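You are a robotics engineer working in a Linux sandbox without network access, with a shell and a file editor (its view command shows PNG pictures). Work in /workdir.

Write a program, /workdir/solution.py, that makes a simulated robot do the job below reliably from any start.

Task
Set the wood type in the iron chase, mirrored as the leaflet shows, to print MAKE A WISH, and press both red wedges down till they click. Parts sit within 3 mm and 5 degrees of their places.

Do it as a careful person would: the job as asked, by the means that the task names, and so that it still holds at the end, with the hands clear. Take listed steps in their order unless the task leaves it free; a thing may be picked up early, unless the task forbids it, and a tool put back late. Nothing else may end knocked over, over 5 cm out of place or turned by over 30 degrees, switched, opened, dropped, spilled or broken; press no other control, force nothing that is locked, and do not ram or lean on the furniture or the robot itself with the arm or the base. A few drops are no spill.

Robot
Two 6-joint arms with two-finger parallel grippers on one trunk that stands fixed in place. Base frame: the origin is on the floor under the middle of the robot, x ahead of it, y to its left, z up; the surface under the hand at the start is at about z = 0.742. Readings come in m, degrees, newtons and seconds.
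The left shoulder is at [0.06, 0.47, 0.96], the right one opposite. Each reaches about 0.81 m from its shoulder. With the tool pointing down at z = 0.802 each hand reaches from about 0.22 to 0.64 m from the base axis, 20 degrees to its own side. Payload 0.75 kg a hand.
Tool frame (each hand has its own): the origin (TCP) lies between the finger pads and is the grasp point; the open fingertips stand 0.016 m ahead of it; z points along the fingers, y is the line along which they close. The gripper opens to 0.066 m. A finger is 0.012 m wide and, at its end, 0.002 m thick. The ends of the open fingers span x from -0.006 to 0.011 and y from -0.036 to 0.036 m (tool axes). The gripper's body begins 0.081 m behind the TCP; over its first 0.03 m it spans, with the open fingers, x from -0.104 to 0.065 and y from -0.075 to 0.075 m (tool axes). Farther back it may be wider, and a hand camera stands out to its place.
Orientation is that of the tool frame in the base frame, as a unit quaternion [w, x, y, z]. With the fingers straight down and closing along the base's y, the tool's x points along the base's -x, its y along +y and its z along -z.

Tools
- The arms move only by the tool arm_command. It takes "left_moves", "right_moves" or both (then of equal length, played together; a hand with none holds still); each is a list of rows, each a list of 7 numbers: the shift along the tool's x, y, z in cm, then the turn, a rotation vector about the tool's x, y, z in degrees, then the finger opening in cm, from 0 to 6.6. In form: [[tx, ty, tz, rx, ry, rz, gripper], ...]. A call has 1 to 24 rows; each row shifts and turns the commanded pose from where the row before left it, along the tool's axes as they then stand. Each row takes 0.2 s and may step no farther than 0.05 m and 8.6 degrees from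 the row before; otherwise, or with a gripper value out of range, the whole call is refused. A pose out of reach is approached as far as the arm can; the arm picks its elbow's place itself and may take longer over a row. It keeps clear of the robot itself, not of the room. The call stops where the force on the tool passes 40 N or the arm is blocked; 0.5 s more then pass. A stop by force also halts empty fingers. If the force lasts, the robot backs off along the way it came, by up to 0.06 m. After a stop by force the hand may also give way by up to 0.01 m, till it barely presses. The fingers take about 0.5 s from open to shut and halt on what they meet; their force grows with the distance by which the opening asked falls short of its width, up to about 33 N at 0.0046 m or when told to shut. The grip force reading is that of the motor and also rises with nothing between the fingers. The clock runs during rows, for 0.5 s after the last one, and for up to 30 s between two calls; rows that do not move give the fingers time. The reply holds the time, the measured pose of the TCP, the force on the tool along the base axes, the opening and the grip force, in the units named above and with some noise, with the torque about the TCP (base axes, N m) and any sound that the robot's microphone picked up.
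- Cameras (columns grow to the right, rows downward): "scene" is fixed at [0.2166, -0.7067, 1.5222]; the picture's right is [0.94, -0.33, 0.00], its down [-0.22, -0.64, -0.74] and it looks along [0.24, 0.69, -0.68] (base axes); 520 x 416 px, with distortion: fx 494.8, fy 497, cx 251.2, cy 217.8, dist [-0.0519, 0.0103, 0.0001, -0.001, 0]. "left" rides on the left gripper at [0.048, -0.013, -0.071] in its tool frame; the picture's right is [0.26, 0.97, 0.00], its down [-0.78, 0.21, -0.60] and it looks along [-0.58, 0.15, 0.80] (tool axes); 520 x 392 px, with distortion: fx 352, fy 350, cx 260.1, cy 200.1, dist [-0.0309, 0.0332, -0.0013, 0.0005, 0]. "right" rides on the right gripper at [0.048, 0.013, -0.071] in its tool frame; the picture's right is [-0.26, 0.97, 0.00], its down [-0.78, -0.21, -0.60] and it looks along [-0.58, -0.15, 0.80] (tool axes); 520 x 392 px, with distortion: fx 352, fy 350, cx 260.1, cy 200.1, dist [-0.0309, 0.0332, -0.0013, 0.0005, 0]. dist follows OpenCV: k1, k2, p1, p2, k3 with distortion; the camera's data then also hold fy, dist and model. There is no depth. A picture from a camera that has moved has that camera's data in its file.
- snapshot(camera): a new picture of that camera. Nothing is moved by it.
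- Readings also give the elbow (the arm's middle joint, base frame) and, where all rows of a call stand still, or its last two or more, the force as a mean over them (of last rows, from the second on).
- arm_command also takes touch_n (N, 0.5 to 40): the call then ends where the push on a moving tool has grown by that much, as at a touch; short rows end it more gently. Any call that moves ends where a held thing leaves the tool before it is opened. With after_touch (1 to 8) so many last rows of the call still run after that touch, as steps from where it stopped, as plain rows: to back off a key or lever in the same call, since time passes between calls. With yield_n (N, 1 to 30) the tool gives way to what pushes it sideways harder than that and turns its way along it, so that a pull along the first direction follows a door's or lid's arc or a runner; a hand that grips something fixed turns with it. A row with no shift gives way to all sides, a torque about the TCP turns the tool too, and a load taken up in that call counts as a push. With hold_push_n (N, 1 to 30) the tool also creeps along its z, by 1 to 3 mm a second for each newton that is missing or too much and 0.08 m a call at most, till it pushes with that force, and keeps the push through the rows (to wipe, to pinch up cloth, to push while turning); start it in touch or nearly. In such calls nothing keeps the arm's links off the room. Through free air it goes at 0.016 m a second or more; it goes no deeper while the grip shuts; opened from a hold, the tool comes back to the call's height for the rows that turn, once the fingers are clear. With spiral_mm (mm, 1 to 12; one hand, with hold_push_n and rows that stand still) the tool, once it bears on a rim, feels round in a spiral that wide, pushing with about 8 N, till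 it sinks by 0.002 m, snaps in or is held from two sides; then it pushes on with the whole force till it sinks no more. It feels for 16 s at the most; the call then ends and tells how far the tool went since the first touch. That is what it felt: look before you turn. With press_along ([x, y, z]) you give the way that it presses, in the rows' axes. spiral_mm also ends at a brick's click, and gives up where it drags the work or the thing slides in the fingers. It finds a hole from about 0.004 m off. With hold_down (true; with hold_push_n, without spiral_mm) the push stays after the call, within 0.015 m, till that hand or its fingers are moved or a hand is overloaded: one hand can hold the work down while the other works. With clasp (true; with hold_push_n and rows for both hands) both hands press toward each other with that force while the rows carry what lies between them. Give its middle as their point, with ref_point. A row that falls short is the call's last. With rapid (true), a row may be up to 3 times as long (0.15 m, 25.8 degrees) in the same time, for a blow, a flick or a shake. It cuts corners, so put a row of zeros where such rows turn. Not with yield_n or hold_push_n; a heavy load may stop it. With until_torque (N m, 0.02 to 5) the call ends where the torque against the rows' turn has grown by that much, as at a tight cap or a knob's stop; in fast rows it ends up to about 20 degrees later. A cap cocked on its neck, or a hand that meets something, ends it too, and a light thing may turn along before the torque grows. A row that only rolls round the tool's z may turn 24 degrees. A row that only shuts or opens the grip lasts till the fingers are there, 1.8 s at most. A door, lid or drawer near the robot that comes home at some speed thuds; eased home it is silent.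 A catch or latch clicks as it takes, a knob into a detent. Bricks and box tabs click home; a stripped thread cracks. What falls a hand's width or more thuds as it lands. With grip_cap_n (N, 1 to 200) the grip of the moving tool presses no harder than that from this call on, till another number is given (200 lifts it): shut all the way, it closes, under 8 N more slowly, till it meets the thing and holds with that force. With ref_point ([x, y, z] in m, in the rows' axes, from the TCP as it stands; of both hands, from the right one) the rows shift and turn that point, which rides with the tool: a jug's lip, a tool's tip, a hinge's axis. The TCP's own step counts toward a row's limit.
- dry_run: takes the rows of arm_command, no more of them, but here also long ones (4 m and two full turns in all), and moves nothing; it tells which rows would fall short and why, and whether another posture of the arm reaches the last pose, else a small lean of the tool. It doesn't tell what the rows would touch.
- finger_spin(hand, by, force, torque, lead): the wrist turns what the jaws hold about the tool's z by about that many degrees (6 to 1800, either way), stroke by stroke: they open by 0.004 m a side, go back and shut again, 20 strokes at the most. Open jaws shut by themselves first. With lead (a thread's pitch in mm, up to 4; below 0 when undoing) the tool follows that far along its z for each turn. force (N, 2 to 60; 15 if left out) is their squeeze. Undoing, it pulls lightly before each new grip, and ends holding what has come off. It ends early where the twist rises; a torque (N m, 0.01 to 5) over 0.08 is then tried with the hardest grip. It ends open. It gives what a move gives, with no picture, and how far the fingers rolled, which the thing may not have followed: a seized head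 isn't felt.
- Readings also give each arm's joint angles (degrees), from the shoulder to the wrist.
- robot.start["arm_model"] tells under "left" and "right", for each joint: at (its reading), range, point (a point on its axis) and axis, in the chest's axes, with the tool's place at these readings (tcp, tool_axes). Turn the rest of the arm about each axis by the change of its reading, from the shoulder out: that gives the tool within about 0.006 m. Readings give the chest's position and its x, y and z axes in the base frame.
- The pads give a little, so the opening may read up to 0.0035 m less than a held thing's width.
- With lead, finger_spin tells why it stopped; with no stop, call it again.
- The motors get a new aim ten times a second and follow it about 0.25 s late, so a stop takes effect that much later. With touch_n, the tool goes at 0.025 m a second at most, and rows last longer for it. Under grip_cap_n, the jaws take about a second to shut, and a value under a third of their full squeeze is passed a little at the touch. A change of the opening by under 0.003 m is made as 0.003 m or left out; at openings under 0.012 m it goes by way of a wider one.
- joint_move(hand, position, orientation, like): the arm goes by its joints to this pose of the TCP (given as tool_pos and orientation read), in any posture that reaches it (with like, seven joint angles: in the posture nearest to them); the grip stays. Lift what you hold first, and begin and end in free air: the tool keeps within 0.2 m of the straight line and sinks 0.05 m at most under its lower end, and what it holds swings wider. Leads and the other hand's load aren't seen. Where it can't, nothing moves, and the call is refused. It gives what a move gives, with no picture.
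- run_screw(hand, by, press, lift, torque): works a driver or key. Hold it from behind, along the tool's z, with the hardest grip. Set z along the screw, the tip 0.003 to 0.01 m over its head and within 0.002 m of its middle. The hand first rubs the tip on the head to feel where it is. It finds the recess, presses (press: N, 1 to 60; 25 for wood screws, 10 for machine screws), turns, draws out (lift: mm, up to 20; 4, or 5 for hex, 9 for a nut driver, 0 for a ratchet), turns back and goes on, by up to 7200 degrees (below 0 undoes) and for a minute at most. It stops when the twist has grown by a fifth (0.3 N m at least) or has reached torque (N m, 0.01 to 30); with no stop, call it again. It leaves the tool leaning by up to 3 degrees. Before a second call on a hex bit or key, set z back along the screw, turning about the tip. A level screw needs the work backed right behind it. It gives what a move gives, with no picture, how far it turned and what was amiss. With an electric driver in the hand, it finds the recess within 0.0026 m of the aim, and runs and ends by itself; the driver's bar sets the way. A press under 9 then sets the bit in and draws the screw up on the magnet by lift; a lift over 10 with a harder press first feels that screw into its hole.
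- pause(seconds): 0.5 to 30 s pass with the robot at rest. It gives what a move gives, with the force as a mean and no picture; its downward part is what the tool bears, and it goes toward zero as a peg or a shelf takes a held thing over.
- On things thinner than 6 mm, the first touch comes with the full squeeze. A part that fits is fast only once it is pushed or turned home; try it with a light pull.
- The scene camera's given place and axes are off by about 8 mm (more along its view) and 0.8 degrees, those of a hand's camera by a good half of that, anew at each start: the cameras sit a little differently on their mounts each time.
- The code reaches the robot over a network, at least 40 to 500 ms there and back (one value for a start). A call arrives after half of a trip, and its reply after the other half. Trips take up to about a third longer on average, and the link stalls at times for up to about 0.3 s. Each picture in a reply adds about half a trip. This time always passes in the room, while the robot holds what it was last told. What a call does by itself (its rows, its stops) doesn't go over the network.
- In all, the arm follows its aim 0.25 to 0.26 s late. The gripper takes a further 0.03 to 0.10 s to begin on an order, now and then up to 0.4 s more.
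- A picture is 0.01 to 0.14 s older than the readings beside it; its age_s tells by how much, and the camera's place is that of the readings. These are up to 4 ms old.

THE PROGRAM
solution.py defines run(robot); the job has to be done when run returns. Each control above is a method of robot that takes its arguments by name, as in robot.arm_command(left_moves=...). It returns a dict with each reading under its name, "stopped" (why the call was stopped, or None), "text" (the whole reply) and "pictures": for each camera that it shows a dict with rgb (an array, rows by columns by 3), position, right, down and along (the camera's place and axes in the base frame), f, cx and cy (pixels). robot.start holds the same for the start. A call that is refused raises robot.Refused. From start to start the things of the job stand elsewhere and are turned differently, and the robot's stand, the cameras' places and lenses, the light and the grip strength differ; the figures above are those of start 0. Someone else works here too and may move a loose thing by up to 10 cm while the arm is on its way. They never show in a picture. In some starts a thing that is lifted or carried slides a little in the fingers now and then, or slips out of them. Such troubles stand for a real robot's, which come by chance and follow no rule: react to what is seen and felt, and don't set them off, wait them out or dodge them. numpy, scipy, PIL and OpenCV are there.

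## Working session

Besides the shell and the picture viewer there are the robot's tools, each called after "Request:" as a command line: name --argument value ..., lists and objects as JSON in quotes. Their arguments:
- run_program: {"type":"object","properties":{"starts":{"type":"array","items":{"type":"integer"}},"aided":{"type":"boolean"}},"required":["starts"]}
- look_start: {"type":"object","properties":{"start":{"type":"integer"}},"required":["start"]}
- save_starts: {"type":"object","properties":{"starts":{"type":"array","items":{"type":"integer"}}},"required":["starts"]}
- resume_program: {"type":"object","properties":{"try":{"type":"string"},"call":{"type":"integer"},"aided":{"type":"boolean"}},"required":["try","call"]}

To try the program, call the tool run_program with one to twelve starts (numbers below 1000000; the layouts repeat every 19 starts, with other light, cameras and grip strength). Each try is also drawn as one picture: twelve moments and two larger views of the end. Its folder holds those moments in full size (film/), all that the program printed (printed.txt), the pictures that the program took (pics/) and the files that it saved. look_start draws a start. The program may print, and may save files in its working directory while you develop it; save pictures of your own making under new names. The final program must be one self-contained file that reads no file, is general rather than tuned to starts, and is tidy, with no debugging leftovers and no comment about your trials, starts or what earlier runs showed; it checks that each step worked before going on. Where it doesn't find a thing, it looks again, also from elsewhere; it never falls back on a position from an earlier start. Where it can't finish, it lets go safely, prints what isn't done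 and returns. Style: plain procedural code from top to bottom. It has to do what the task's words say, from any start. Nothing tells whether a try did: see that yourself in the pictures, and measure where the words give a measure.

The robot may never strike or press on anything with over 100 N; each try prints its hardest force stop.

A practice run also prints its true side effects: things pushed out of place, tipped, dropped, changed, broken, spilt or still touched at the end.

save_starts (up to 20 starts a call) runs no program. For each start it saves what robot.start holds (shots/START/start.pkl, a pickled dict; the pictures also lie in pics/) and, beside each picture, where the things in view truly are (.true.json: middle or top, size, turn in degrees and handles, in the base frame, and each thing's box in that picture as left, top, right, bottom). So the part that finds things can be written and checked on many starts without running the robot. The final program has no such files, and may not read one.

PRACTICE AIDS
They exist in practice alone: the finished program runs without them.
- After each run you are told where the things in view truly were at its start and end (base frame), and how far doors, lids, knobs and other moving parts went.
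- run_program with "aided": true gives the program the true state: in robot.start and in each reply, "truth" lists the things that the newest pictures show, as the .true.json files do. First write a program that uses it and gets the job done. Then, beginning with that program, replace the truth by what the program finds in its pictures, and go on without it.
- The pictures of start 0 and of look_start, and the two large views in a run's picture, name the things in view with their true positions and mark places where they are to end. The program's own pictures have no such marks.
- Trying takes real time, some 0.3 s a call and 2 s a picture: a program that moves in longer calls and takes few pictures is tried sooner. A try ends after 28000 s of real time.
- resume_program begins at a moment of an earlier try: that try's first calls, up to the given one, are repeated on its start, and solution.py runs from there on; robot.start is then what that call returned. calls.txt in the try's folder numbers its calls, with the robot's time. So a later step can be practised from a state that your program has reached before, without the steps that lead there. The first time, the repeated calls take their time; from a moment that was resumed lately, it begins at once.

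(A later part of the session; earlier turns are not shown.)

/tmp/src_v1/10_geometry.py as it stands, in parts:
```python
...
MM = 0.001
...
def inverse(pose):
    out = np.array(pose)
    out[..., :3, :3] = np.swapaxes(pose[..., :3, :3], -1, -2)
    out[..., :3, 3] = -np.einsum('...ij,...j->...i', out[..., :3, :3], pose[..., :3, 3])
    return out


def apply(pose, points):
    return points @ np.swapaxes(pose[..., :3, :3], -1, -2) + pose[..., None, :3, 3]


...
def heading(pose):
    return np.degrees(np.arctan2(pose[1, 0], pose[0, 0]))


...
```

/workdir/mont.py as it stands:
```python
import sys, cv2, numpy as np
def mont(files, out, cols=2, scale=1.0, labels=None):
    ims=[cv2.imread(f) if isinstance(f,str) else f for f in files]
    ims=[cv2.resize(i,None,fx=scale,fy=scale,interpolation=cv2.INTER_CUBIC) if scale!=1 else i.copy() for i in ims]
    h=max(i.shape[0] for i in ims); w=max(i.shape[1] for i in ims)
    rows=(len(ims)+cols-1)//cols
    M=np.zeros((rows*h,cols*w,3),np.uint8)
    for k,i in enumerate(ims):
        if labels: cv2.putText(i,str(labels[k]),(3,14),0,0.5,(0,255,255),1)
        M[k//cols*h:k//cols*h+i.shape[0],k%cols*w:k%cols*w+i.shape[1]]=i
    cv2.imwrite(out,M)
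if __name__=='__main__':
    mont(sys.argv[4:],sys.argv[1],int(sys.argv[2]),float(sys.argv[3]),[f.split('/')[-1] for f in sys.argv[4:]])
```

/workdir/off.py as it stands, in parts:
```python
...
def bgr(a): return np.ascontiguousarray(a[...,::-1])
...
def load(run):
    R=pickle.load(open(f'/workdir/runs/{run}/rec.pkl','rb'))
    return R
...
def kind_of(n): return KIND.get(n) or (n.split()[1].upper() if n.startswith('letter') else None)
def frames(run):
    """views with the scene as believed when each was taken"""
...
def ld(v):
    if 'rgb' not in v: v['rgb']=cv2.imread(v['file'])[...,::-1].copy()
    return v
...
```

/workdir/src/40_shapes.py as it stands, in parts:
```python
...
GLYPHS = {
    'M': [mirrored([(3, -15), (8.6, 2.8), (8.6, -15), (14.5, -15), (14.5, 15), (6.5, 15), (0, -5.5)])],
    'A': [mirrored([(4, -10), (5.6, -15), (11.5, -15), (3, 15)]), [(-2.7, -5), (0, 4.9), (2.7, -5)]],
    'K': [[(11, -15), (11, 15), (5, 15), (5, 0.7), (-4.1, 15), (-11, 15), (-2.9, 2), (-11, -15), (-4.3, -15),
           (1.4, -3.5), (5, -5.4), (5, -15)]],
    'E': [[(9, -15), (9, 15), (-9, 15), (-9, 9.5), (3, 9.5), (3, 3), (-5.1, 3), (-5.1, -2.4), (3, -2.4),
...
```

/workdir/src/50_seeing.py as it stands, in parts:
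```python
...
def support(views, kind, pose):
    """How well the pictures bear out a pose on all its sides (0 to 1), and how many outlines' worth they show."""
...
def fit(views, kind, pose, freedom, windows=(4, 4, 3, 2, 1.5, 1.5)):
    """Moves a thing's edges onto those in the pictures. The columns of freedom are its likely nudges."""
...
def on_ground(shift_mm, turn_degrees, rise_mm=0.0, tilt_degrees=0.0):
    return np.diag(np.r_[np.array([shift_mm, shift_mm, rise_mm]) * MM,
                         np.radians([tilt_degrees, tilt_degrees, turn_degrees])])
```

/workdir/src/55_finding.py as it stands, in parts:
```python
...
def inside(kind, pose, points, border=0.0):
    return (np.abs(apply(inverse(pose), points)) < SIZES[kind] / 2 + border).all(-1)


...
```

View /workdir/v/b.png

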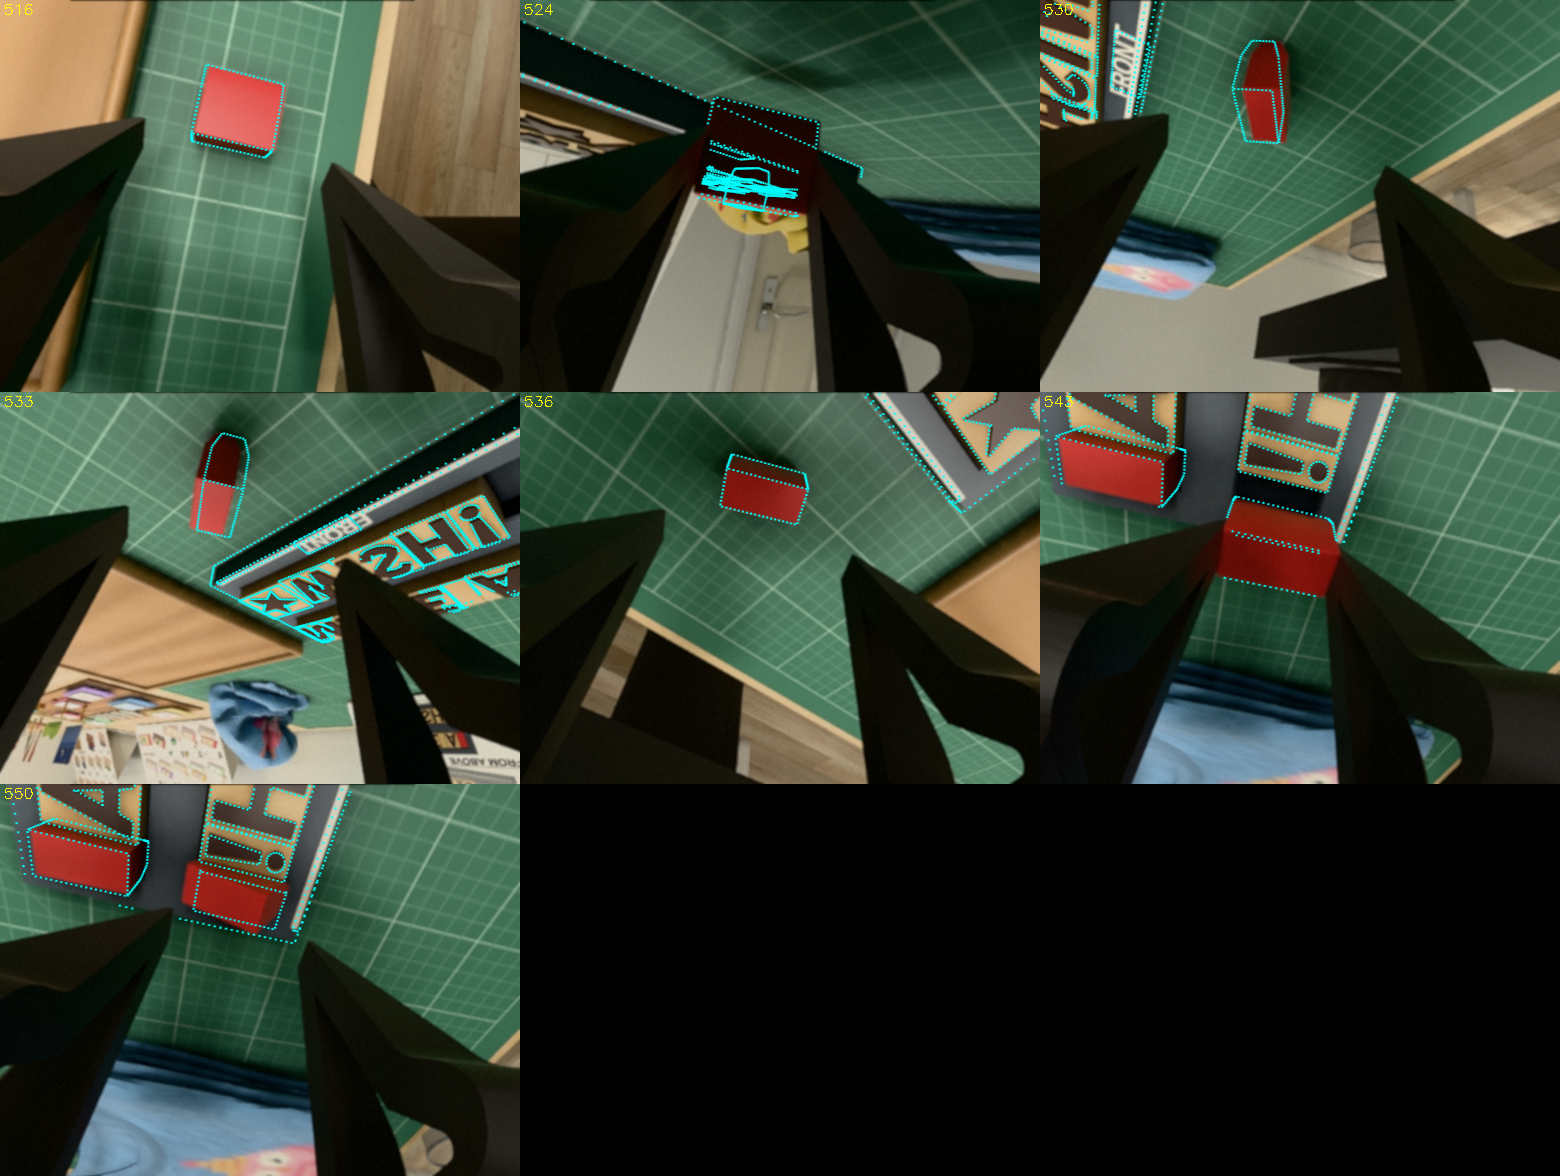

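View /workdir/v/a.png

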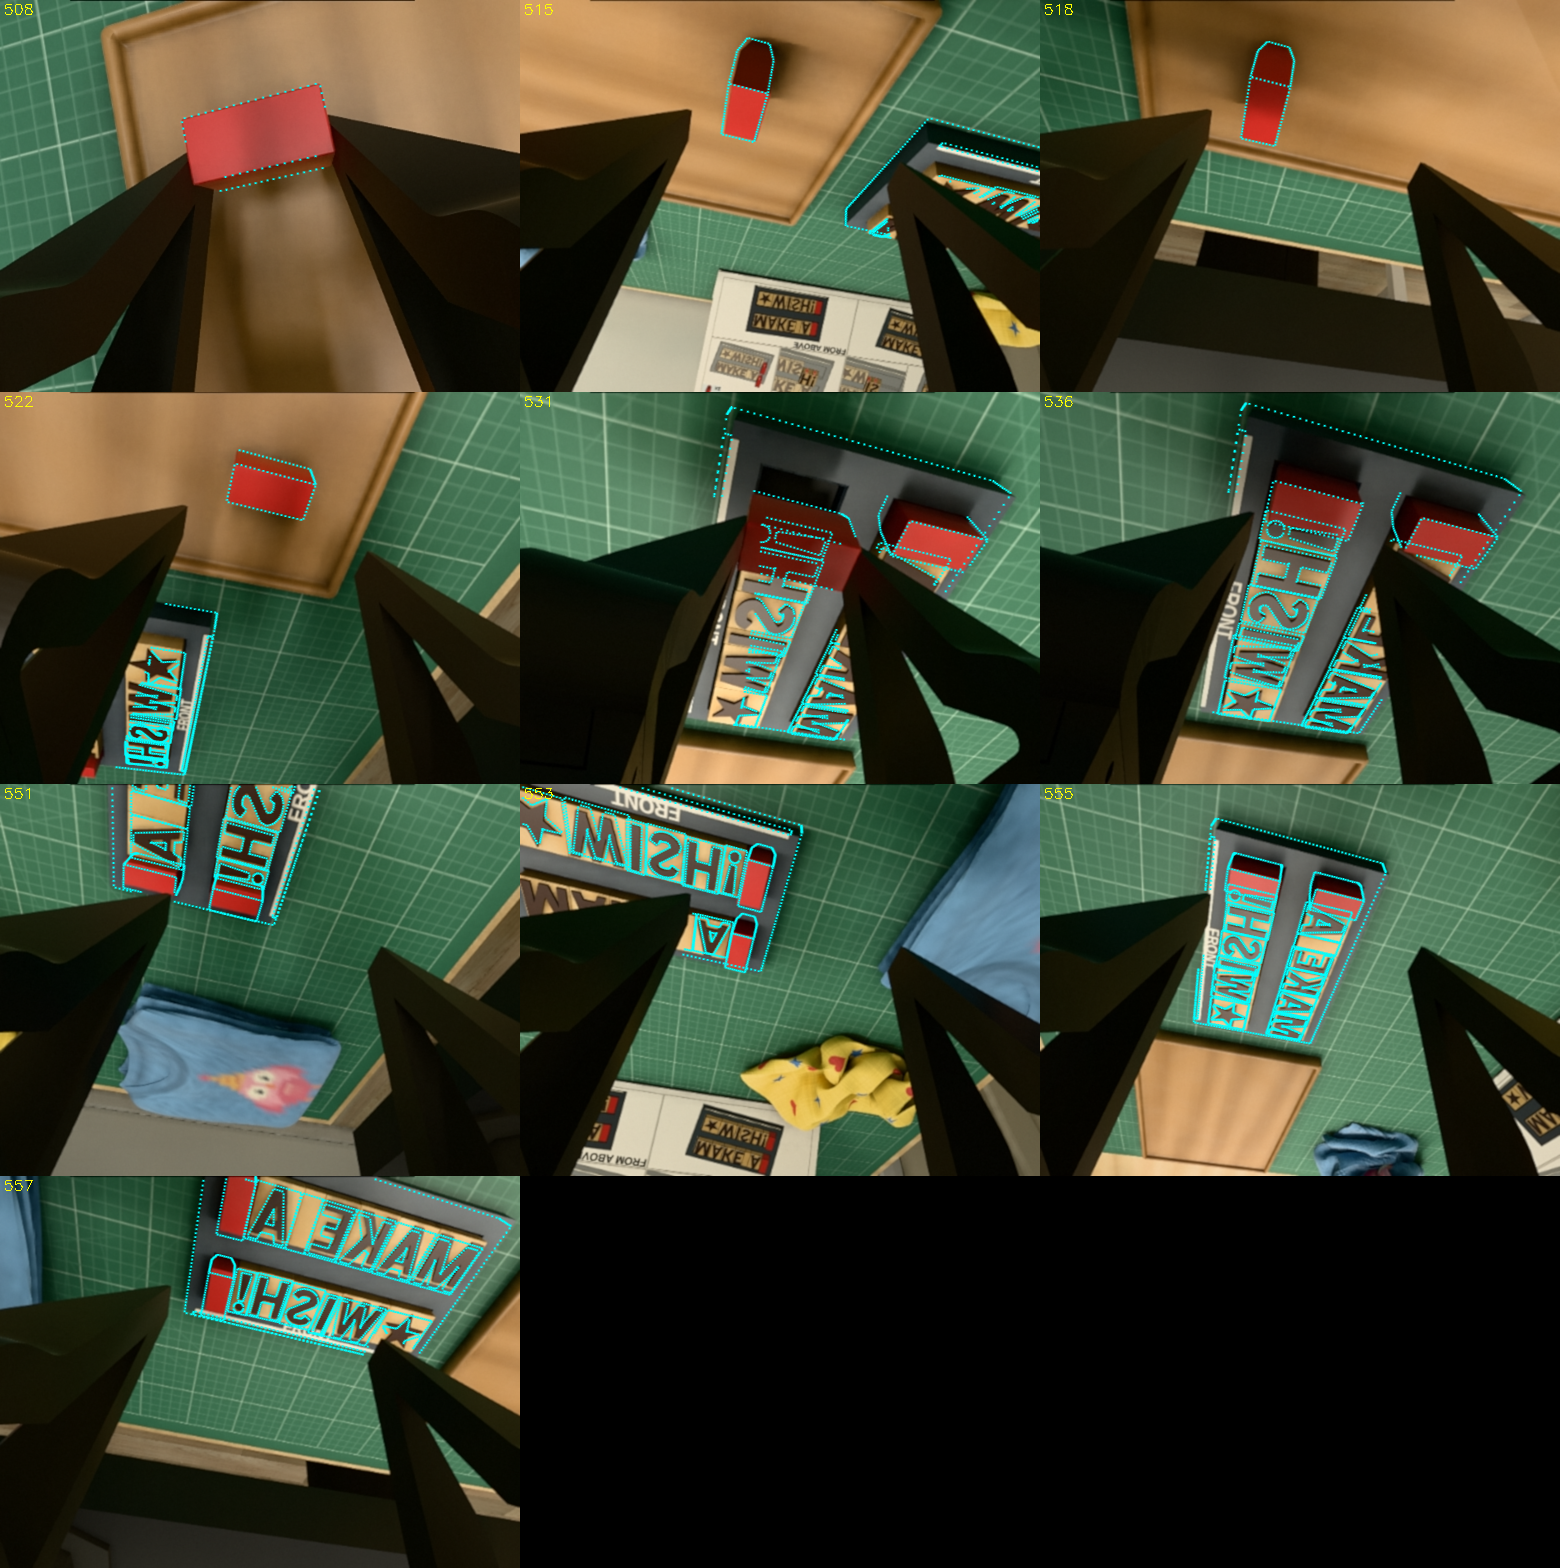

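```bash
cd /workdir && cat > t12.py <<'E'
from off import *
import sys
for run in sys.argv[1:]:
    R=load(run);print('==',run)
    prev=None
    for n,(name,k,r) in enumerate(R['calls'],1):
        if 'hold_push_n' in k:
            if prev is not None and 'hold_push_n' not in prev[1]:
                p=prev[2];print('  before',np.array(p['left_tool_pos'])*1000,p['left_force'],'joints',p['left_joint angles'])
            print(n,k['hold_push_n'],np.array(r['left_tool_pos'])*1000,r['left_force'],r['left_ft_torque'],round(r['t']-prev[2]['t'],1),'SNAP'*('snap' in r['text']))
        prev=(name,k,r)
E
python t12.py 010_start{6,1,0,2,3,4,8,13}; python - <<'E'
import pickle
R=pickle.load(open('/workdir/runs/010_start6/rec.pkl','rb'))
print(R['calls'][542][2]['text']);print(R['calls'][543][2]['text'])
for n in (536,551,557):
    for t in R['calls'][n-1][2].get('truth') or []:
        if 'wedge' in t['name'] or 'chase' in t['name'] or 'excl' in t['name']: print(n,{k:v for k,v in t.items() if k!='box'})
E
```

```text
== 010_start6
  before [455.  306.3 795.6] [-0.3, -0.4, 3.9] joints [23.5, 29.6, 0.0, 101.2, -2.8, 49.2, -65.2]
474 10 [457.  306.  791.5] [-2.6, 1.0, 12.9] [0.1, 0.11, 0.01] 2.8 SNAP
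  before [398.1 306.8 796.7] [-4.7, 2.3, 3.0] joints [26.8, 22.2, 0.0, 114.7, -2.9, 42.6, -61.5]
541 10 [400.6 306.4 792.7] [-6.7, 4.2, 12.0] [0.11, 0.09, 0.0] 2.9 
542 17 [401.6 306.1 792.7] [-9.3, 5.3, 17.8] [0.12, 0.09, 0.03] 2.8 
543 24 [403.2 305.4 792.3] [-9.6, 4.6, 27.0] [0.22, 0.33, 0.09] 2.9 
544 30 [405.6 303.8 792.8] [0.8, 0.4, 3.0] [0.12, -0.01, -0.03] 3.3 
== 010_start1
  before [503.9 258.9 794.2] [-0.6, -0.1, 3.2] joints [25.5, 40.7, 0.0, 80.3, -0.2, 60.8, -66.1]
488 10 [506.5 258.7 793.2] [-4.2, 1.7, 12.1] [-0.07, -0.17, 0.0] 2.7 
489 17 [506.8 258.7 793. ] [-3.8, 1.2, 17.6] [0.05, 0.03, 0.0] 2.7 
490 24 [506.8 258.5 792. ] [-12.3, 6.1, 25.5] [0.15, 0.27, 0.02] 2.7 SNAP
  before [449.4 258.7 799.7] [-2.0, 1.8, 15.2] joints [28.6, 32.0, 0.0, 95.7, -0.2, 53.6, -62.7]
555 10 [449.4 258.6 799.7] [-2.6, 2.0, 13.1] [0.04, 0.1, 0.04] 2.7 
556 17 [450.7 258.6 799.2] [-5.0, 2.4, 19.5] [0.2, 0.3, 0.08] 2.7 
557 24 [453.6 258.2 797.6] [-5.6, 3.3, 28.7] [0.22, 0.21, 0.03] 2.6 
558 30 [455.3 258.2 798.1] [-9.2, 6.2, 34.4] [0.29, 0.4, 0.08] 2.7 
559 30 [458.7 258.9 795.1] [-3.1, 3.0, 27.7] [0.2, 0.25, 0.0] 2.7 
== 010_start0
  before [502.3 257.  793.8] [-1.2, 0.3, 3.5] joints [24.9, 39.3, 0.0, 83.1, 2.3, 57.2, -64.0]
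517 10 [504.2 256.6 792.3] [-2.4, -0.1, 12.6] [0.08, 0.07, -0.02] 2.6 SNAP
  before [446.8 256.6 795.7] [1.5, 0.2, 3.6] joints [28.0, 31.4, 0.0, 97.9, 2.4, 50.1, -61.1]
584 10 [448.9 256.6 793.2] [-3.8, 2.6, 12.8] [0.02, -0.07, -0.01] 2.6 
585 17 [448.1 256.4 792. ] [-3.9, 1.5, 18.7] [0.14, 0.2, -0.04] 2.6 SNAP
== 010_start2
  before [502.4 356.8 793.7] [-0.9, 0.2, 2.3] joints [14.6, 34.3, 0.0, 92.8, -0.7, 53.2, -74.8]
429 10 [503.6 357.  791.7] [-5.0, 1.7, 12.8] [0.06, -0.05, -0.04] 2.7 SNAP
  before [445.9 356.3 795. ] [1.5, -1.2, 4.3] joints [16.6, 26.2, 0.0, 107.8, -0.7, 45.9, -72.6]
493 10 [447.3 356.3 793. ] [1.0, -0.2, 12.4] [0.12, 0.26, -0.01] 2.8 
494 17 [447.5 356.2 791.7] [-3.3, 0.2, 18.2] [0.02, 0.25, 0.0] 2.7 SNAP
== 010_start3
  before [500.9 205.9 793.7] [-4.2, 2.4, 4.3] joints [31.5, 43.5, 0.0, 75.0, -1.9, 61.3, -60.3]
491 10 [503.3 205.2 791.1] [-7.2, 4.0, 11.7] [0.1, 0.0, 0.02] 2.7 SNAP
  before [446.3 205.3 793.3] [1.4, -1.2, 4.1] joints [35.1, 35.3, 0.0, 91.0, -2.0, 52.5, -56.6]
555 10 [447.6 204.7 791.1] [-3.9, 3.7, 12.5] [0.07, 0.0, 0.02] 2.6 SNAP
== 010_start4
  before [555.8 353.6 796.7] [2.0, -0.3, 2.7] joints [11.4, 40.3, 0.0, 80.8, 5.7, 55.3, -82.7]
426 10 [557.5 353.6 794.9] [-5.0, 1.1, 11.5] [0.19, 0.22, -0.05] 3.0 
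427 17 [558.  353.6 794.4] [-12.1, 2.6, 16.7] [0.16, 0.07, -0.05] 3.0 
428 24 [558.9 353.6 794.2] [-17.7, 4.3, 25.3] [0.25, 0.39, -0.07] 3.0 
429 30 [560.3 353.4 792.9] [-18.5, 4.6, 33.0] [0.41, 0.75, -0.1] 2.9 SNAP
  before [499.8 355.9 797.3] [1.5, 0.2, 3.2] joints [12.7, 31.3, 0.0, 97.8, 5.7, 46.8, -82.4]
581 10 [501.5 355.9 795. ] [-2.3, 1.0, 11.1] [0.14, -0.06, -0.06] 2.9 
582 17 [501.2 356.2 793.4] [-6.6, 1.3, 19.2] [0.24, 0.39, -0.09] 3.0 SNAP
== 010_start8
  before [503.5 360.7 795.6] [-7.5, 1.9, 2.6] joints [13.5, 35.6, 0.0, 89.9, 0.9, 57.6, -79.1]
405 10 [507.2 360.7 792.8] [-8.9, 2.4, 13.2] [0.05, 0.13, -0.01] 2.6 SNAP
  before [444.6 361.  795.2] [-1.7, 0.4, 3.5] joints [15.4, 27.5, 0.0, 105.3, 1.0, 50.5, -77.1]
474 10 [447.  360.5 792.8] [-2.4, 1.5, 12.8] [0.09, 0.15, -0.02] 2.6 SNAP
== 010_start13
  before [555.8 357.4 797.1] [3.1, -1.3, 2.9] joints [13.5, 43.5, 0.0, 74.3, -1.9, 64.2, -73.3]
470 10 [557.5 357.2 793.2] [-5.5, 0.5, 11.4] [0.01, -0.22, -0.03] 2.6 
471 17 [557.9 357.2 792. ] [-4.2, 0.3, 18.3] [0.07, 0.19, -0.04] 2.6 SNAP
  before [498.  358.8 795.4] [0.3, 0.0, 3.8] joints [14.9, 34.4, 0.0, 92.2, -1.9, 55.6, -71.7]
536 10 [500.7 358.2 793.1] [-0.2, 0.3, 11.7] [-0.07, -0.14, 0.0] 2.6 
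537 17 [501.1 358.3 793.1] [-3.8, 1.6, 18.4] [-0.04, -0.03, -0.01] 2.5 
538 24 [501.6 358.3 793. ] [-9.5, 3.1, 27.0] [0.08, 0.25, 0.06] 2.6 
539 30 [501.5 358.7 791.9] [-14.9, 3.7, 34.7] [-0.03, 0.42, 0.04] 2.5 SNAP
t: 1111.2
left_tool_pos: [0.4032, 0.3054, 0.7923]
left_orientation: [0.009, 0.708, 0.706, 0.02]
left_force: [-9.6, 4.6, 27.0]
left_mean force: [-9.3, 5.34, 26.52]
left_ft_torque: [0.22, 0.33, 0.09]
left_gripper_width: 0.0052
left_gripper_force: 3.5
left_joint angles: [26.6, 23.0, 0.0, 114.5, -3.0, 40.9, -61.3]
left_elbow: [0.2139, 0.393, 1.213]
right_tool_pos: [0.3005, -0.4009, 0.9511]
right_orientation: [-0.001, -0.002, 1.0, -0.002]
right_force: [0.8, 0.4, -0.1]
right_mean force: [0.37, 0.39, -0.41]
right_ft_torque: [0.01, 0.03, -0.03]
right_gripper_width: 0.0429
right_gripper_force: 0.1
right_joint angles: [16.2, -16.3, 0.0, 128.6, -0.2, 67.9, 16.0]
right_elbow: [0.0341, -0.4771, 1.265]
left joints allow a turn about the tool's z of: [110.0, -230.0]
chest position: [-0.0005, -0.0002, 0.9599]
chest axes: [[1.0, 0.0, 0.0005], [0.0, 1.0, 0.0002], [-0.0005, -0.0002, 1.0]]
t: 1114.5
left_tool_pos: [0.4056, 0.3038, 0.7928]
left_orientation: [0.015, 0.708, 0.706, 0.023]
left_force: [0.8, 0.4, 3.0]
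left_mean force: [-12.79, 6.83, 34.06]
left_ft_torque: [0.12, -0.01, -0.03]
left_gripper_width: 0.0041
left_gripper_force: 0.2
left_joint angles: [26.7, 22.9, 0.0, 114.5, -3.0, 40.1, -61.3]
left_elbow: [0.2131, 0.393, 1.2131]
right_tool_pos: [0.3005, -0.401, 0.9511]
right_orientation: [0.0, -0.002, 1.0, -0.002]
right_force: [0.0, 0.4, -1.0]
right_mean force: [0.78, 0.35, -0.23]
right_ft_torque: [0.02, 0.0, -0.01]
right_gripper_width: 0.0429
right_gripper_force: 0.1
right_joint angles: [16.2, -16.3, 0.0, 128.6, -0.2, 67.9, 16.0]
right_elbow: [0.0341, -0.4771, 1.265]
left joints allow a turn about the tool's z of: [110.0, -230.0]
chest position: [-0.0001, 0.0, 0.9599]
chest axes: [[1.0, 0.0, 0.0001], [0.0, 1.0, 0.0], [-0.0001, 0.0, 1.0]]
stops so far: 1, the hardest at 40 N
stopped in row 10 (left hand): the force on the tool passed its limit at 40 N (the readings are from after the stop); the commanded pose is now the measured one
536 {'name': 'exclamation mark block', 'centre': [0.398, 0.292, 0.758], 'size': [0.014, 0.034, 0.023], 'yaw': -90.0, 'tilt': 0, 'foot_top_z': [0.746, 0.769]}
536 {'name': 'red wedge', 'centre': [0.455, 0.309, 0.761], 'size': [0.016, 0.033, 0.03], 'yaw': 90.0, 'tilt': 0, 'foot_top_z': [0.746, 0.776]}
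536 {'name': 'red wedge', 'centre': [0.398, 0.308, 0.762], 'size': [0.016, 0.033, 0.03], 'yaw': 90.0, 'tilt': 0, 'foot_top_z': [0.747, 0.777]}
536 {'name': 'iron chase', 'centre': [0.427, 0.234, 0.75], 'size': [0.193, 0.12, 0.016], 'yaw': -90.0, 'tilt': 0, 'foot_top_z': [0.742, 0.758]}
551 {'name': 'exclamation mark block', 'centre': [0.398, 0.292, 0.758], 'size': [0.014, 0.034, 0.023], 'yaw': -90.0, 'tilt': 0, 'foot_top_z': [0.746, 0.769]}
551 {'name': 'red wedge', 'centre': [0.455, 0.308, 0.761], 'size': [0.016, 0.033, 0.03], 'yaw': 90.0, 'tilt': 0, 'foot_top_z': [0.746, 0.776]}
551 {'name': 'red wedge', 'centre': [0.398, 0.308, 0.762], 'size': [0.016, 0.033, 0.03], 'yaw': 91.0, 'tilt': 0, 'foot_top_z': [0.747, 0.777]}
551 {'name': 'iron chase', 'centre': [0.427, 0.234, 0.75], 'size': [0.193, 0.12, 0.016], 'yaw': -90.0, 'tilt': 0, 'foot_top_z': [0.742, 0.758]}
557 {'name': 'exclamation mark block', 'centre': [0.398, 0.292, 0.758], 'size': [0.014, 0.034, 0.023], 'yaw': -90.0, 'tilt': 0, 'foot_top_z': [0.746, 0.769]}
557 {'name': 'red wedge', 'centre': [0.455, 0.308, 0.761], 'size': [0.016, 0.033, 0.03], 'yaw': 90.0, 'tilt': 0, 'foot_top_z': [0.746, 0.776]}
557 {'name': 'red wedge', 'centre': [0.398, 0.308, 0.762], 'size': [0.016, 0.033, 0.03], 'yaw': 91.0, 'tilt': 0, 'foot_top_z': [0.747, 0.777]}
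557 {'name': 'iron chase', 'centre': [0.427, 0.234, 0.75], 'size': [0.193, 0.12, 0.016], 'yaw': -90.0, 'tilt': 0, 'foot_top_z': [0.742, 0.758]}
```

```bash
cd /workdir && python - <<'E'
from off import *
R=load('010_start1')
for n in range(536,562):
    name,k,r=R['calls'][n-1]
    if name!='snapshot': print(n,name,len(k.get('left_moves',[])),np.array(r['left_tool_pos'])*1000,r['left_force'],r['left_gripper_width'])
    else:
      for t in r.get('truth') or []:
        if 'wedge' in t['name'] or 'chase' in t['name'] or 'excl' in t['name']: print(n,{k:v for k,v in t.items() if k not in('box','size')})
F=[ld(v) for v in frames('010_start1') if v['n'] in(543,550)]
mont([cv2.resize(bgr(v['rgb'])[0:220,100:360],None,fx=3,fy=3,interpolation=cv2.INTER_CUBIC) for v in F],'v/a.png',2)
E
```

```text
536 {'name': 'exclamation mark block', 'centre': [0.447, 0.242, 0.758], 'yaw': -90.0, 'tilt': 0, 'foot_top_z': [0.746, 0.769]}
536 {'name': 'red wedge', 'centre': [0.504, 0.258, 0.761], 'yaw': 90.0, 'tilt': 0, 'foot_top_z': [0.746, 0.776]}
536 {'name': 'red wedge', 'centre': [0.361, 0.163, 0.757], 'yaw': -150.0, 'tilt': 0, 'foot_top_z': [0.742, 0.772]}
536 {'name': 'iron chase', 'centre': [0.476, 0.184, 0.75], 'yaw': -90.0, 'tilt': 0, 'foot_top_z': [0.742, 0.758]}
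537 arm_command 5 [360.1 168.5 796.8] [-0.5, 1.1, 3.8] 0.047
538 arm_command 5 [361.  166.4 779.8] [1.2, -1.7, 3.9] 0.047
539 arm_command 2 [360.7 167.1 778.5] [1.1, -1.7, 5.7] 0.0319
540 arm_command 3 [359.5 167.8 809.2] [-0.5, -0.1, -7.1] 0.0319
541 arm_command 24 [424.6 241.7 816. ] [-9.4, 6.1, 0.8] 0.0319
542 arm_command 9 [446.1 265.1 818.3] [-8.4, 3.6, 1.7] 0.0319
543 {'name': 'exclamation mark block', 'centre': [0.447, 0.242, 0.758], 'yaw': -90.0, 'tilt': 0, 'foot_top_z': [0.746, 0.769]}
543 {'name': 'red wedge', 'centre': [0.504, 0.258, 0.761], 'yaw': 90.0, 'tilt': 0, 'foot_top_z': [0.746, 0.776]}
543 {'name': 'red wedge', 'centre': [0.445, 0.259, 0.796], 'yaw': 90.0, 'tilt': 0, 'foot_top_z': [0.781, 0.812]}
543 {'name': 'iron chase', 'centre': [0.476, 0.184, 0.75], 'yaw': -90.0, 'tilt': 0, 'foot_top_z': [0.742, 0.758]}
544 arm_command 5 [445.6 264.  799.3] [-8.7, 5.2, 3.2] 0.0319
545 arm_command 2 [445.7 262.9 799.3] [-11.2, 5.1, 1.7] 0.0319
546 arm_command 2 [446.  262.8 799.3] [4.5, -3.3, -4.4] 0.0319
547 arm_command 6 [447.6 262.8 792.7] [-2.9, 2.2, 18.8] 0.0324
548 arm_command 2 [447.5 262.7 792.7] [-3.7, 2.5, -0.1] 0.0413
549 arm_command 5 [446.6 262.4 826.1] [0.0, -1.0, -7.2] 0.0413
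550 {'name': 'exclamation mark block', 'centre': [0.447, 0.242, 0.758], 'yaw': -90.0, 'tilt': 0, 'foot_top_z': [0.746, 0.769]}
550 {'name': 'red wedge', 'centre': [0.504, 0.258, 0.761], 'yaw': 90.0, 'tilt': 0, 'foot_top_z': [0.746, 0.776]}
550 {'name': 'red wedge', 'centre': [0.446, 0.258, 0.766], 'yaw': 90.0, 'tilt': 24, 'foot_top_z': [0.746, 0.787]}
550 {'name': 'iron chase', 'centre': [0.476, 0.184, 0.75], 'yaw': -90.0, 'tilt': 0, 'foot_top_z': [0.742, 0.758]}
551 arm_command 24 [447.3 259.  806.1] [2.5, -2.2, 4.1] 0.0046
552 arm_command 1 [447.1 259.1 805.8] [1.8, -1.2, 3.5] 0.0046
553 arm_command 2 [447.1 258.8 800.9] [1.2, -0.5, 3.6] 0.0046
554 arm_command 5 [449.4 258.7 799.7] [-2.0, 1.8, 15.2] 0.0049
555 arm_command 10 [449.4 258.6 799.7] [-2.6, 2.0, 13.1] 0.0049
556 arm_command 10 [450.7 258.6 799.2] [-5.0, 2.4, 19.5] 0.0051
557 arm_command 10 [453.6 258.2 797.6] [-5.6, 3.3, 28.7] 0.0054
558 arm_command 10 [455.3 258.2 798.1] [-9.2, 6.2, 34.4] 0.0054
559 arm_command 10 [458.7 258.9 795.1] [-3.1, 3.0, 27.7] 0.0043
560 arm_command 5 [442.3 264.2 833.2] [-0.4, -0.3, -6.5] 0.0046
561 joint_move 0 [442.4 264.1 833.5] [2.1, -1.3, -0.2] 0.0046
```

View /workdir/v/a.png

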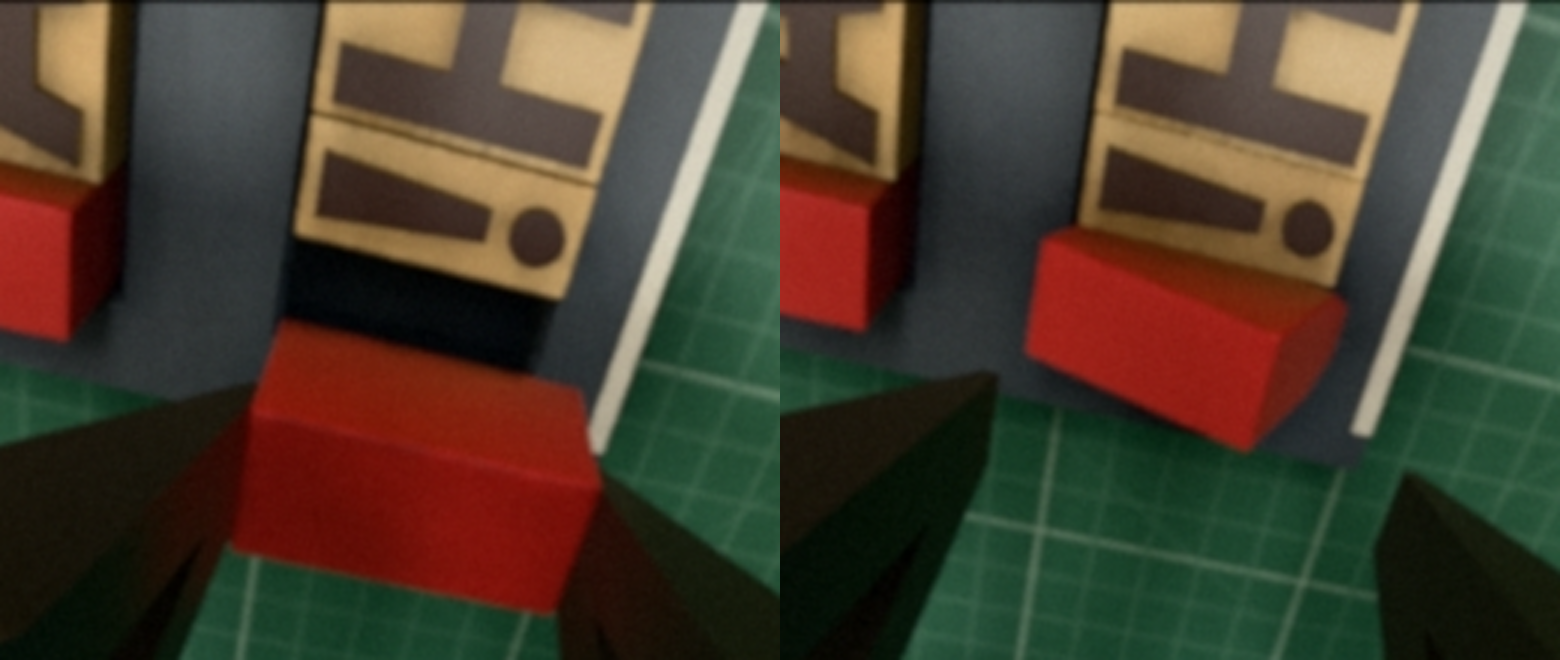

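```bash
cd /workdir && ls runs | tr '\n' ' '; echo; grep -lE "left the fingers|leaves the tool|left the tool|thud" runs/*/log.txt; grep -hE "TROUBLE" runs/*/log.txt | cut -d' ' -f3-12 | sort | uniq -c | sort -rn | head -20; python - <<'E'
import glob,re,numpy as np
for f in sorted(glob.glob('/workdir/runs/0{08,09,10}*/log.txt'.replace('{08,09,10}','[01][089]'))):
    last=''
    out=[]
    for l in open(f):
        if 'STEP' in l: last=' '.join(l.split()[2:5])
        m=re.search(r'load( unclear)? ([\d.]+) ([\d.]+) \[(.*)\]',l)
        if m:
            v=np.array(m[4].split(),float)
            if abs(v[0])>3 or abs(v[2])>4 or abs(v[4])>4: out.append(f"   {l.split()[0]} {last} {m[1] or ''} {m[2]} {v[[0,2,4]]}")
    print(f.split('/')[3],len(out));print('\n'.join(out))
E
```

```text
002_start7 003_start0 004_start0 004_start7 005_start0 005_start4 005_start7 006_start0 006_start9 007_start0 007_start12 007_start15 007_start16 007_start5 007_start9 008_start0 008_start5 008_start9 009_start0 009_start5 009_start9 010_start0 010_start1 010_start13 010_start2 010_start3 010_start4 010_start6 010_start8 
     10 the left hand does not get to its place
      6 the right hand does not get to its place
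      2 the right arm stopped: out of reach
      2 the fingers met something on their way down
      1 the part does not go into the channel
      1 the left arm stopped: stopped in row 10 (left hand):
      1 something lies where the part was to be put down
008_start0 0

008_start5 0

008_start9 0

009_start0 0

009_start5 0

009_start9 0

010_start0 4
   [200] spacer right 4.1  unclear 0.3 [ 6.1 -0.9 -0.4]
   [215] spacer left final  0.49 [ 6.2 15.  17.6]
   [531] wedge right 9.7  0.77 [-0.4  1.1  7.1]
   [552] wedge left 5.7  0.69 [0.3 3.3 6.5]
010_start1 1
   [196] spacer right 3.8  unclear 0.16 [ 7.9 -2.4 -1.3]
010_start13 0

010_start2 1
   [463] wedge left 5.9  0.64 [-1.7  3.9  5.6]
010_start3 1
   [200] spacer right 3.8  0.67 [-3.3  2.8 -5.9]
010_start4 1
   [522] wedge left 6.0  0.58 [ 1.3  7.9 10.9]
010_start6 1
   [465] wedge left final  0.6 [-0.6  4.3  1. ]
010_start8 1
   [323] ! left final  0.49 [ 0.4 -2.7 -5.2]
```

```bash
cd /workdir && cat > t13.py <<'E'
from off import *
import sys
def truth_of(v,kind,near,off):
    T=[t for t in v['truth'] or [] if kind_of(t['name'])==kind]
    if not T: return None
    return min(T,key=lambda t:np.linalg.norm(np.array(t['centre'])-off-near))
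def offset(F):
    v=[v for v in F if 'chase' in v['scene'] and any(t['name']=='iron chase' for t in v['truth'] or [])][0]
    c=[t for t in v['truth'] if t['name']=='iron chase'][0]['centre']
    d=np.array(c)-v['scene']['chase'][:3,3]
    return np.r_[np.round((d[:2]-[.014,.015])/.05)*.05+[.014,.015],0]
if __name__=='__main__':
  for run in sys.argv[1:]:
    F=frames(run);off=offset(F);print('==',run,off);E=[]
    for v in F:
        a=v['scene']['arms'][v['side']]
        if not a['load']: continue
        k=a['load']['kind'];pred=v['tool']@a['load']['pose']
        t=truth_of(v,k,pred[:3,3],off)
        if t is None: print(v['n'],k,'no truth');continue
        c=lambda P:(apply(P,np.array([[0,0,MM*(k in GLYPHS)]]))[0]+off-t['centre'])@v['tool'][:3,:3]*1000
        tilt=lambda P:np.degrees(np.arccos(abs(P[2,:3]).max()))
        fitted=[x[1] for tag,x in v['notes'] if tag=='held']
        e=c(pred);f=c(fitted[0]) if fitted else e
        E.append(np.r_[e,f])
        if np.abs(e).max()>3.5 or np.abs(f).max()>3 or abs(tilt(pred)-t['tilt'])>4 or (fitted and abs(tilt(fitted[0])-t['tilt'])>4):
            print(v['n'],k,v['side'],'pred',e.round(1),round(tilt(pred)),'fit',f.round(1) if fitted else None,round(tilt(fitted[0])) if fitted else None,'true tilt',t['tilt'])
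    print('median',np.median(E,0).round(1),'mad',(1.48*np.median(np.abs(E-np.median(E,0)),0)).round(1))
E
python t13.py 010_start{0,1,2,3,4,6,8,13} 009_start{0,5,9}
```

```text
== 010_start0 [0.01 0.01 0.  ]
148 K left pred [-0.5  0.5 -4.4] 0 fit [-0.3  0.5 -1.1] 1 true tilt 1
215 spacer left pred [-0.6  0.4  0.3] 0 fit [ 5.7  0.4 15.3] 18 true tilt 0
447 wedge right pred [-0.8 -0.3 -0.7] 0 fit [-1.4  0.1  1. ] 0 true tilt 90
480 wedge left pred [-1.6  0.5 -0.1] 0 fit [-2.3  1.4  3.5] 1 true tilt 1
485 wedge left pred [-3.2  0.7  2.7] 0 fit [-3.1  0.9  2.8] 1 true tilt 2
531 wedge right pred [-0.1  0.3  0.1] 0 fit [-0.5  0.2  1.2] 7 true tilt 91
552 wedge left pred [-0.9 -0.4  1. ] 0 fit [-0.6  0.1  4.2] 7 true tilt 0
median [-0.6  0.2 -0.2 -0.3  0.3 -0.4] mad [0.4 0.4 0.7 0.6 0.3 0.9]
== 010_start1 [0.01 0.01 0.  ]
436 wedge right pred [-1.3  0.2 -0.1] 0 fit [-1.2  0.4  1.4] 0 true tilt 90
502 wedge right pred [-0.2 -0.1 -1.1] 0 fit [-1.   0.1  1. ] 0 true tilt 90
524 wedge left pred [0.2 0.4 0.5] 0 fit [-1.8  0.5  3.3] 2 true tilt 0
median [-0.2  0.  -0.1 -0.2  0.3 -0.3] mad [0.4 0.4 0.5 0.6 0.3 0.7]
== 010_start2 [0.01 0.01 0.  ]
120 K right pred [ 0.5 -0.1 -4.1] 0 fit [ 0.2  0.1 -0.7] 0 true tilt 0
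377 wedge left pred [-0.4 -0.  -0.7] 0 fit [-1.3  0.4  2.3] 2 true tilt 90
442 wedge right pred [-0.4  0.   0.6] 0 fit [-1.2 -0.   2.8] 2 true tilt 90
463 wedge left pred [1.3 0.2 0.3] 0 fit [-0.5  0.2  4.2] 6 true tilt 0
median [-0.2 -0.  -0.1 -0.3  0.1 -0.1] mad [0.9 0.3 0.7 0.8 0.3 1.2]
== 010_start3 [0.01 0.01 0.  ]
200 spacer right pred [-0.1  0.3  0.5] 0 fit [-3.4  0.3  3.3] 6 true tilt 0
505 wedge right pred [-0.9 -0.1 -0.4] 0 fit [-1.3  0.1  1. ] 1 true tilt 90
median [-0.6  0.   0.  -0.1  0.2 -0.3] mad [0.6 0.4 0.4 0.6 0.5 0.9]
== 010_start4 [0.01 0.01 0.  ]
280 I left pred [-2.2  0.9  0.5] 0 fit [-2.8  0.9  3.6] 1 true tilt 0
368 wedge right pred [-0.2 -0.2 -0.4] 0 fit [-0.2 -0.2  0.7] 3 true tilt 90
414 wedge left pred [ 0.9 -0.8  1.3] 0 fit [ 0.9 -0.5  0. ] 1 true tilt 5
502 wedge right pred [ 0.1 -0.  -0.5] 0 fit [-0.8 -0.3  1.7] 2 true tilt 90
522 wedge left pred [-1.3  0.2 -0.2] 0 fit [-0.   0.1  7.7] 11 true tilt 1
median [-0.3  0.  -0.6 -0.2  0.  -0.1] mad [0.8 0.8 0.6 0.7 0.7 1.1]
== 010_start6 [0.01 0.01 0.  ]
422 wedge right pred [-0.7 -0.6  0.2] 0 fit [-1.1 -0.6  1.2] 0 true tilt 90
487 wedge right pred [-0.   0.1  0.1] 0 fit [-0.4  0.1  1.3] 0 true tilt 89
median [-0.3 -0.1 -0.1 -0.1 -0.  -0.5] mad [0.5 0.4 0.6 0.6 0.3 0.9]
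== 010_start8 [-0.04 -0.04  0.  ]
323 ! left pred [0.9 0.5 0.4] 0 fit [ 1.4  0.5 -2.3] 5 true tilt 1
354 wedge right pred [0.4 0.3 0.1] 0 fit [-0.9  0.2  2.7] 1 true tilt 90
417 wedge right pred [-1.  -0.1 -0.5] 0 fit [-1.4 -0.   1.2] 0 true tilt 90
median [-0.2  0.1  0.1 -0.   0.2 -0.2] mad [0.7 0.3 0.4 0.8 0.3 0.9]
== 010_start13 [0.01 0.01 0.  ]
401 wedge right pred [-0.5 -0.5 -0.2] 0 fit [-0.7 -0.5  1.5] 2 true tilt 90
485 wedge right pred [ 0.4 -0.   0.2] 0 fit [-0.3 -0.1  1.3] 0 true tilt 90
506 wedge right pred [-0.8  0.  -0.1] 0 fit [-2.  -0.2  3. ] 1 true tilt 0
median [-0.3  0.2 -0.  -0.3  0.3  0. ] mad [0.7 0.4 0.3 0.6 0.5 0.7]Traceback (most recent call last):
  File "/workdir/t13.py", line 14, in <module>
    F=frames(run);off=offset(F);print('==',run,off);E=[]
                      ~~~~~~^^^
  File "/workdir/t13.py", line 8, in offset
    v=[v for v in F if 'chase' in v['scene'] and any(t['name']=='iron chase' for t in v['truth'] or [])][0]
      ~~~~~~~~~~~~~~~~~~~~~~~~~~~~~~~~~~~~~~~~~~~~~~~~~~~~~~~~~~~~~~~~~~~~~~~~~~~~~~~~~~~~~~~~~~~~~~~~~~^^^
IndexError: list index out of range
```

```bash
cd /workdir && cat > t14.py <<'E'
from off import *
from t13 import offset
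import sys
np.set_printoptions(precision=1,suppress=True,linewidth=170)
for run in sys.argv[1:]:
    F=frames(run);off=offset(F);print('==',run)
    ch=None
    for v in F:
        sc=v['scene']
        if 'chase' not in sc or v['side']!='left': continue
        if ch is None: ch=c0=sc['chase']
        a=sc['arms']['left']
        slot=[x for t,x in v['notes'] if t=='slot']
        if not inside('chase',c0,v['tool'][None,:3,3],np.array([.01,.01,1]))[0]: continue
        ld(v)
        p=fit([v],'chase',ch,on_ground(1.5,0.5));s,cov=support([v],'chase',p);ch=p
        T=[t for t in v['truth'] if t['name']=='iron chase']
        # offsets at the tool
        at=np.r_[v['tool'][:2,3],.75]
        d=(apply(p@inverse(c0),at[None])[0]-at)*1000
        ex=''
        if slot: ex=f"slot {slot[0][0]} {((slot[0][1][:3,3]-c0[:3,3])@c0[:3,1]*1000)%57-28.5:.1f}"
        print(v['n'],'L' if a['load'] else ' ',round(s,2),round(cov,2),d[:2],round(heading(p)-heading(c0),2),(np.array(T[0]['centre'])-off-c0[:3,3])[:2]*1000 if T else '',ex)
E
python t14.py 010_start6 010_start4
```

```text
== 010_start6
81 L 0.6 0.51 [-0.3  0.9] 0.23 [-0.  -0.1] 
89   0.6 0.83 [-0.4  1.1] 0.08 [-0.  -0.1] slot M 0.0
99 L 0.29 0.27 [-0.1 -0.2] -0.14 [-0.  -0.1] 
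108   0.4 0.33 [ 0.1 -0.1] -0.05 [-0.  -0.1] slot A 0.1
135 L 0.36 0.31 [-0.5  0.1] -0.1 [-0.  -0.1] 
141   0.57 0.46 [-0.6 -0.1] 0.08 [-0.  -0.1] slot K 0.1
156 L 0.49 0.42 [-0.6  0.4] 0.08 [-0.  -0.1] 
163   0.62 0.54 [-0.8  0.1] 0.15 [-0.  -0.1] slot E -0.0
190 L 0.32 0.28 [-0.8  0.6] 0.14 [-0.  -0.1] 
196   0.49 0.4 [-0.6  0.4] 0.19 [-0.  -0.1] slot spacer 0.4
221 L 0.34 0.29 [-0.5  1.4] -0.0 [-0.  -0.1] 
227   0.48 0.39 [-0.7  0.5] 0.03 [-0.  -0.1] slot A 0.1
252 L 0.22 0.27 [0.4 0.2] 0.11 [-0.  -0.1] 
259   0.39 0.32 [ 0.3 -0. ] 0.12 [-0.  -0.1] slot star 0.5
285 L 0.59 0.66 [-0.2 -0.2] 0.04 [-0.  -0.1] 
292   0.68 0.8 [-0.7 -0. ] 0.03 [-0.  -0.1] slot W -0.0
317 L 0.36 0.31 [ 0.3 -0.5] -0.09 [-0.  -0.1] 
323   0.46 0.39 [ 2.9 -1.1] 0.09 [ 3.  -1.1] slot I 1.4
335 L 0.59 0.54 [ 2.3 -0.5] 0.08 [ 3.  -1.1] 
342   0.72 0.66 [ 2.2 -0.8] 0.09 [ 3.  -1.1] slot S 2.0
356 L 0.46 0.37 [ 3.1 -1.1] 0.28 [ 3.  -1.1] 
363   0.54 0.43 [ 3.1 -1.2] 0.18 [ 3.  -1.1] slot H 2.9
392 L 0.6 0.62 [ 2.9 -3.3] 0.31 [ 3.  -1.1] 
400   0.64 0.64 [ 2.7 -2.4] 0.2 [ 3.  -1.1] slot ! 2.1
465 L 0.57 0.6 [ 2.9 -4. ] 0.17 [ 3.  -1.1] 
470   0.57 0.67 [ 2.6 -4. ] 0.03 [ 3.  -1.1] slot wedge top 1.6
531 L 0.58 0.61 [ 2.8 -4. ] 0.31 [ 3.  -1.1] 
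536   0.58 0.73 [ 2.6 -4.2] 0.25 [ 3.  -1.1] slot wedge top 1.5
551   0.63 0.65 [ 2.1 -2.2] -0.16 [ 3.  -1.1] 
557   0.66 1.12 [ 2.9 -0.7] -0.18 [ 3.  -1.1] 
590   0.69 0.56 [ 2.6 -1. ] -0.08 [ 3.  -1.1] 
602   0.72 1.48 [ 2.2 -1.1] 0.05 [ 3.  -1.1] 
606   0.7 1.01 [ 2.4 -0.7] 0.01 [ 3.  -1.1] 
642   0.71 0.59 [ 2.9 -0.9] -0.06 [ 3.  -1.1] 
654   0.72 1.47 [ 2.5 -1.1] 0.08 [ 3.  -1.1] 
658   0.7 1.01 [ 2.5 -0.9] 0.04 [ 3.  -1.1] 
== 010_start4
80 L 0.45 0.37 [-0.8 -0.9] 0.01 [ 0.2 -1.2] 
88   0.76 0.61 [-0.2 -1.5] -0.18 [ 0.2 -1.2] slot M 0.3
98 L 0.21 0.18 [-0.1 -1.1] -0.06 [ 0.2 -1.2] 
104   0.25 0.21 [-0.2 -1.1] -0.1 [ 0.2 -1.2] slot A -0.3
117 L 0.22 0.22 [-0.4 -1.1] -0.09 [ 0.2 -1.2] 
124   0.31 0.26 [-0.3 -0.9] -0.07 [ 0.2 -1.2] slot K -0.2
134 L 0.31 0.25 [-0.1 -1. ] -0.12 [ 0.2 -1.2] 
142 L 0.29 0.24 [ 1.9 -1.5] -0.46 [ 2.2 -2.2] 
151   0.33 0.28 [ 1.7 -1.3] -0.5 [ 2.2 -2.2] slot E 1.6
176 L 0.33 0.27 [ 1.6 -1.8] -0.61 [ 2.2 -2.2] 
182   0.45 0.38 [ 1.4 -1.6] -0.55 [ 2.2 -2.2] slot spacer 1.6
210 L 0.34 0.27 [ 1.8 -0.2] -0.42 [ 2.2 -2.2] 
218   0.4 0.33 [ 1.6 -1.7] -0.34 [ 2.2 -2.2] slot A 1.7
228 L 0.62 0.77 [ 1.3 -1.6] -0.45 [ 2.2 -2.2] 
234   0.61 0.96 [ 0.8 -0.9] -0.42 [ 2.2 -2.2] slot star 0.9
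245 L 0.52 0.53 [ 0.2 -0.8] -0.57 [ 2.2 -2.2] 
251   0.68 0.65 [ 1.2 -1.7] -0.19 [ 2.2 -2.2] slot W 1.4
280 L 0.63 0.53 [ 1.2 -1.3] -0.37 [ 2.2 -2.2] 
286   0.69 0.69 [ 1.  -1.2] -0.31 [ 2.2 -2.2] slot I 1.1
295 L 0.57 0.49 [ 1.8 -1.2] -0.34 [ 2.2 -2.2] 
301   0.69 0.63 [ 0.8 -0.9] -0.25 [ 2.2 -2.2] slot S 1.2
312 L 0.36 0.34 [ 1.6 -1.5] -0.31 [ 2.2 -2.2] 
320   0.59 0.49 [ 1.1 -1.2] -0.33 [ 2.2 -2.2] slot H 1.5
344 L 0.38 0.35 [ 1.7 -1.8] -0.34 [ 2.2 -2.2] 
350   0.71 0.57 [ 1.3 -2.2] -0.35 [ 2.2 -2.2] slot ! 1.2
408 L 0.28 0.33 [ 1.6 -1.7] -0.45 [ 2.2 -2.2] 
414 L 0.18 0.22 [ 1.9 -1.6] -0.63 [ 2.2 -2.2] 
420   0.42 0.34 [ 1.4 -1.5] -0.55 [ 2.2 -2.2] slot wedge top 2.0
473   0.73 0.78 [ 4.1 -2.4] -1.06 [ 4.2 -2.2] 
571 L 0.52 0.51 [ 3.9 -1.6] -1.23 [ 4.2 -2.2] 
576   0.64 0.79 [ 4.  -1.4] -0.94 [ 4.2 -2.2] slot wedge top 4.1
```

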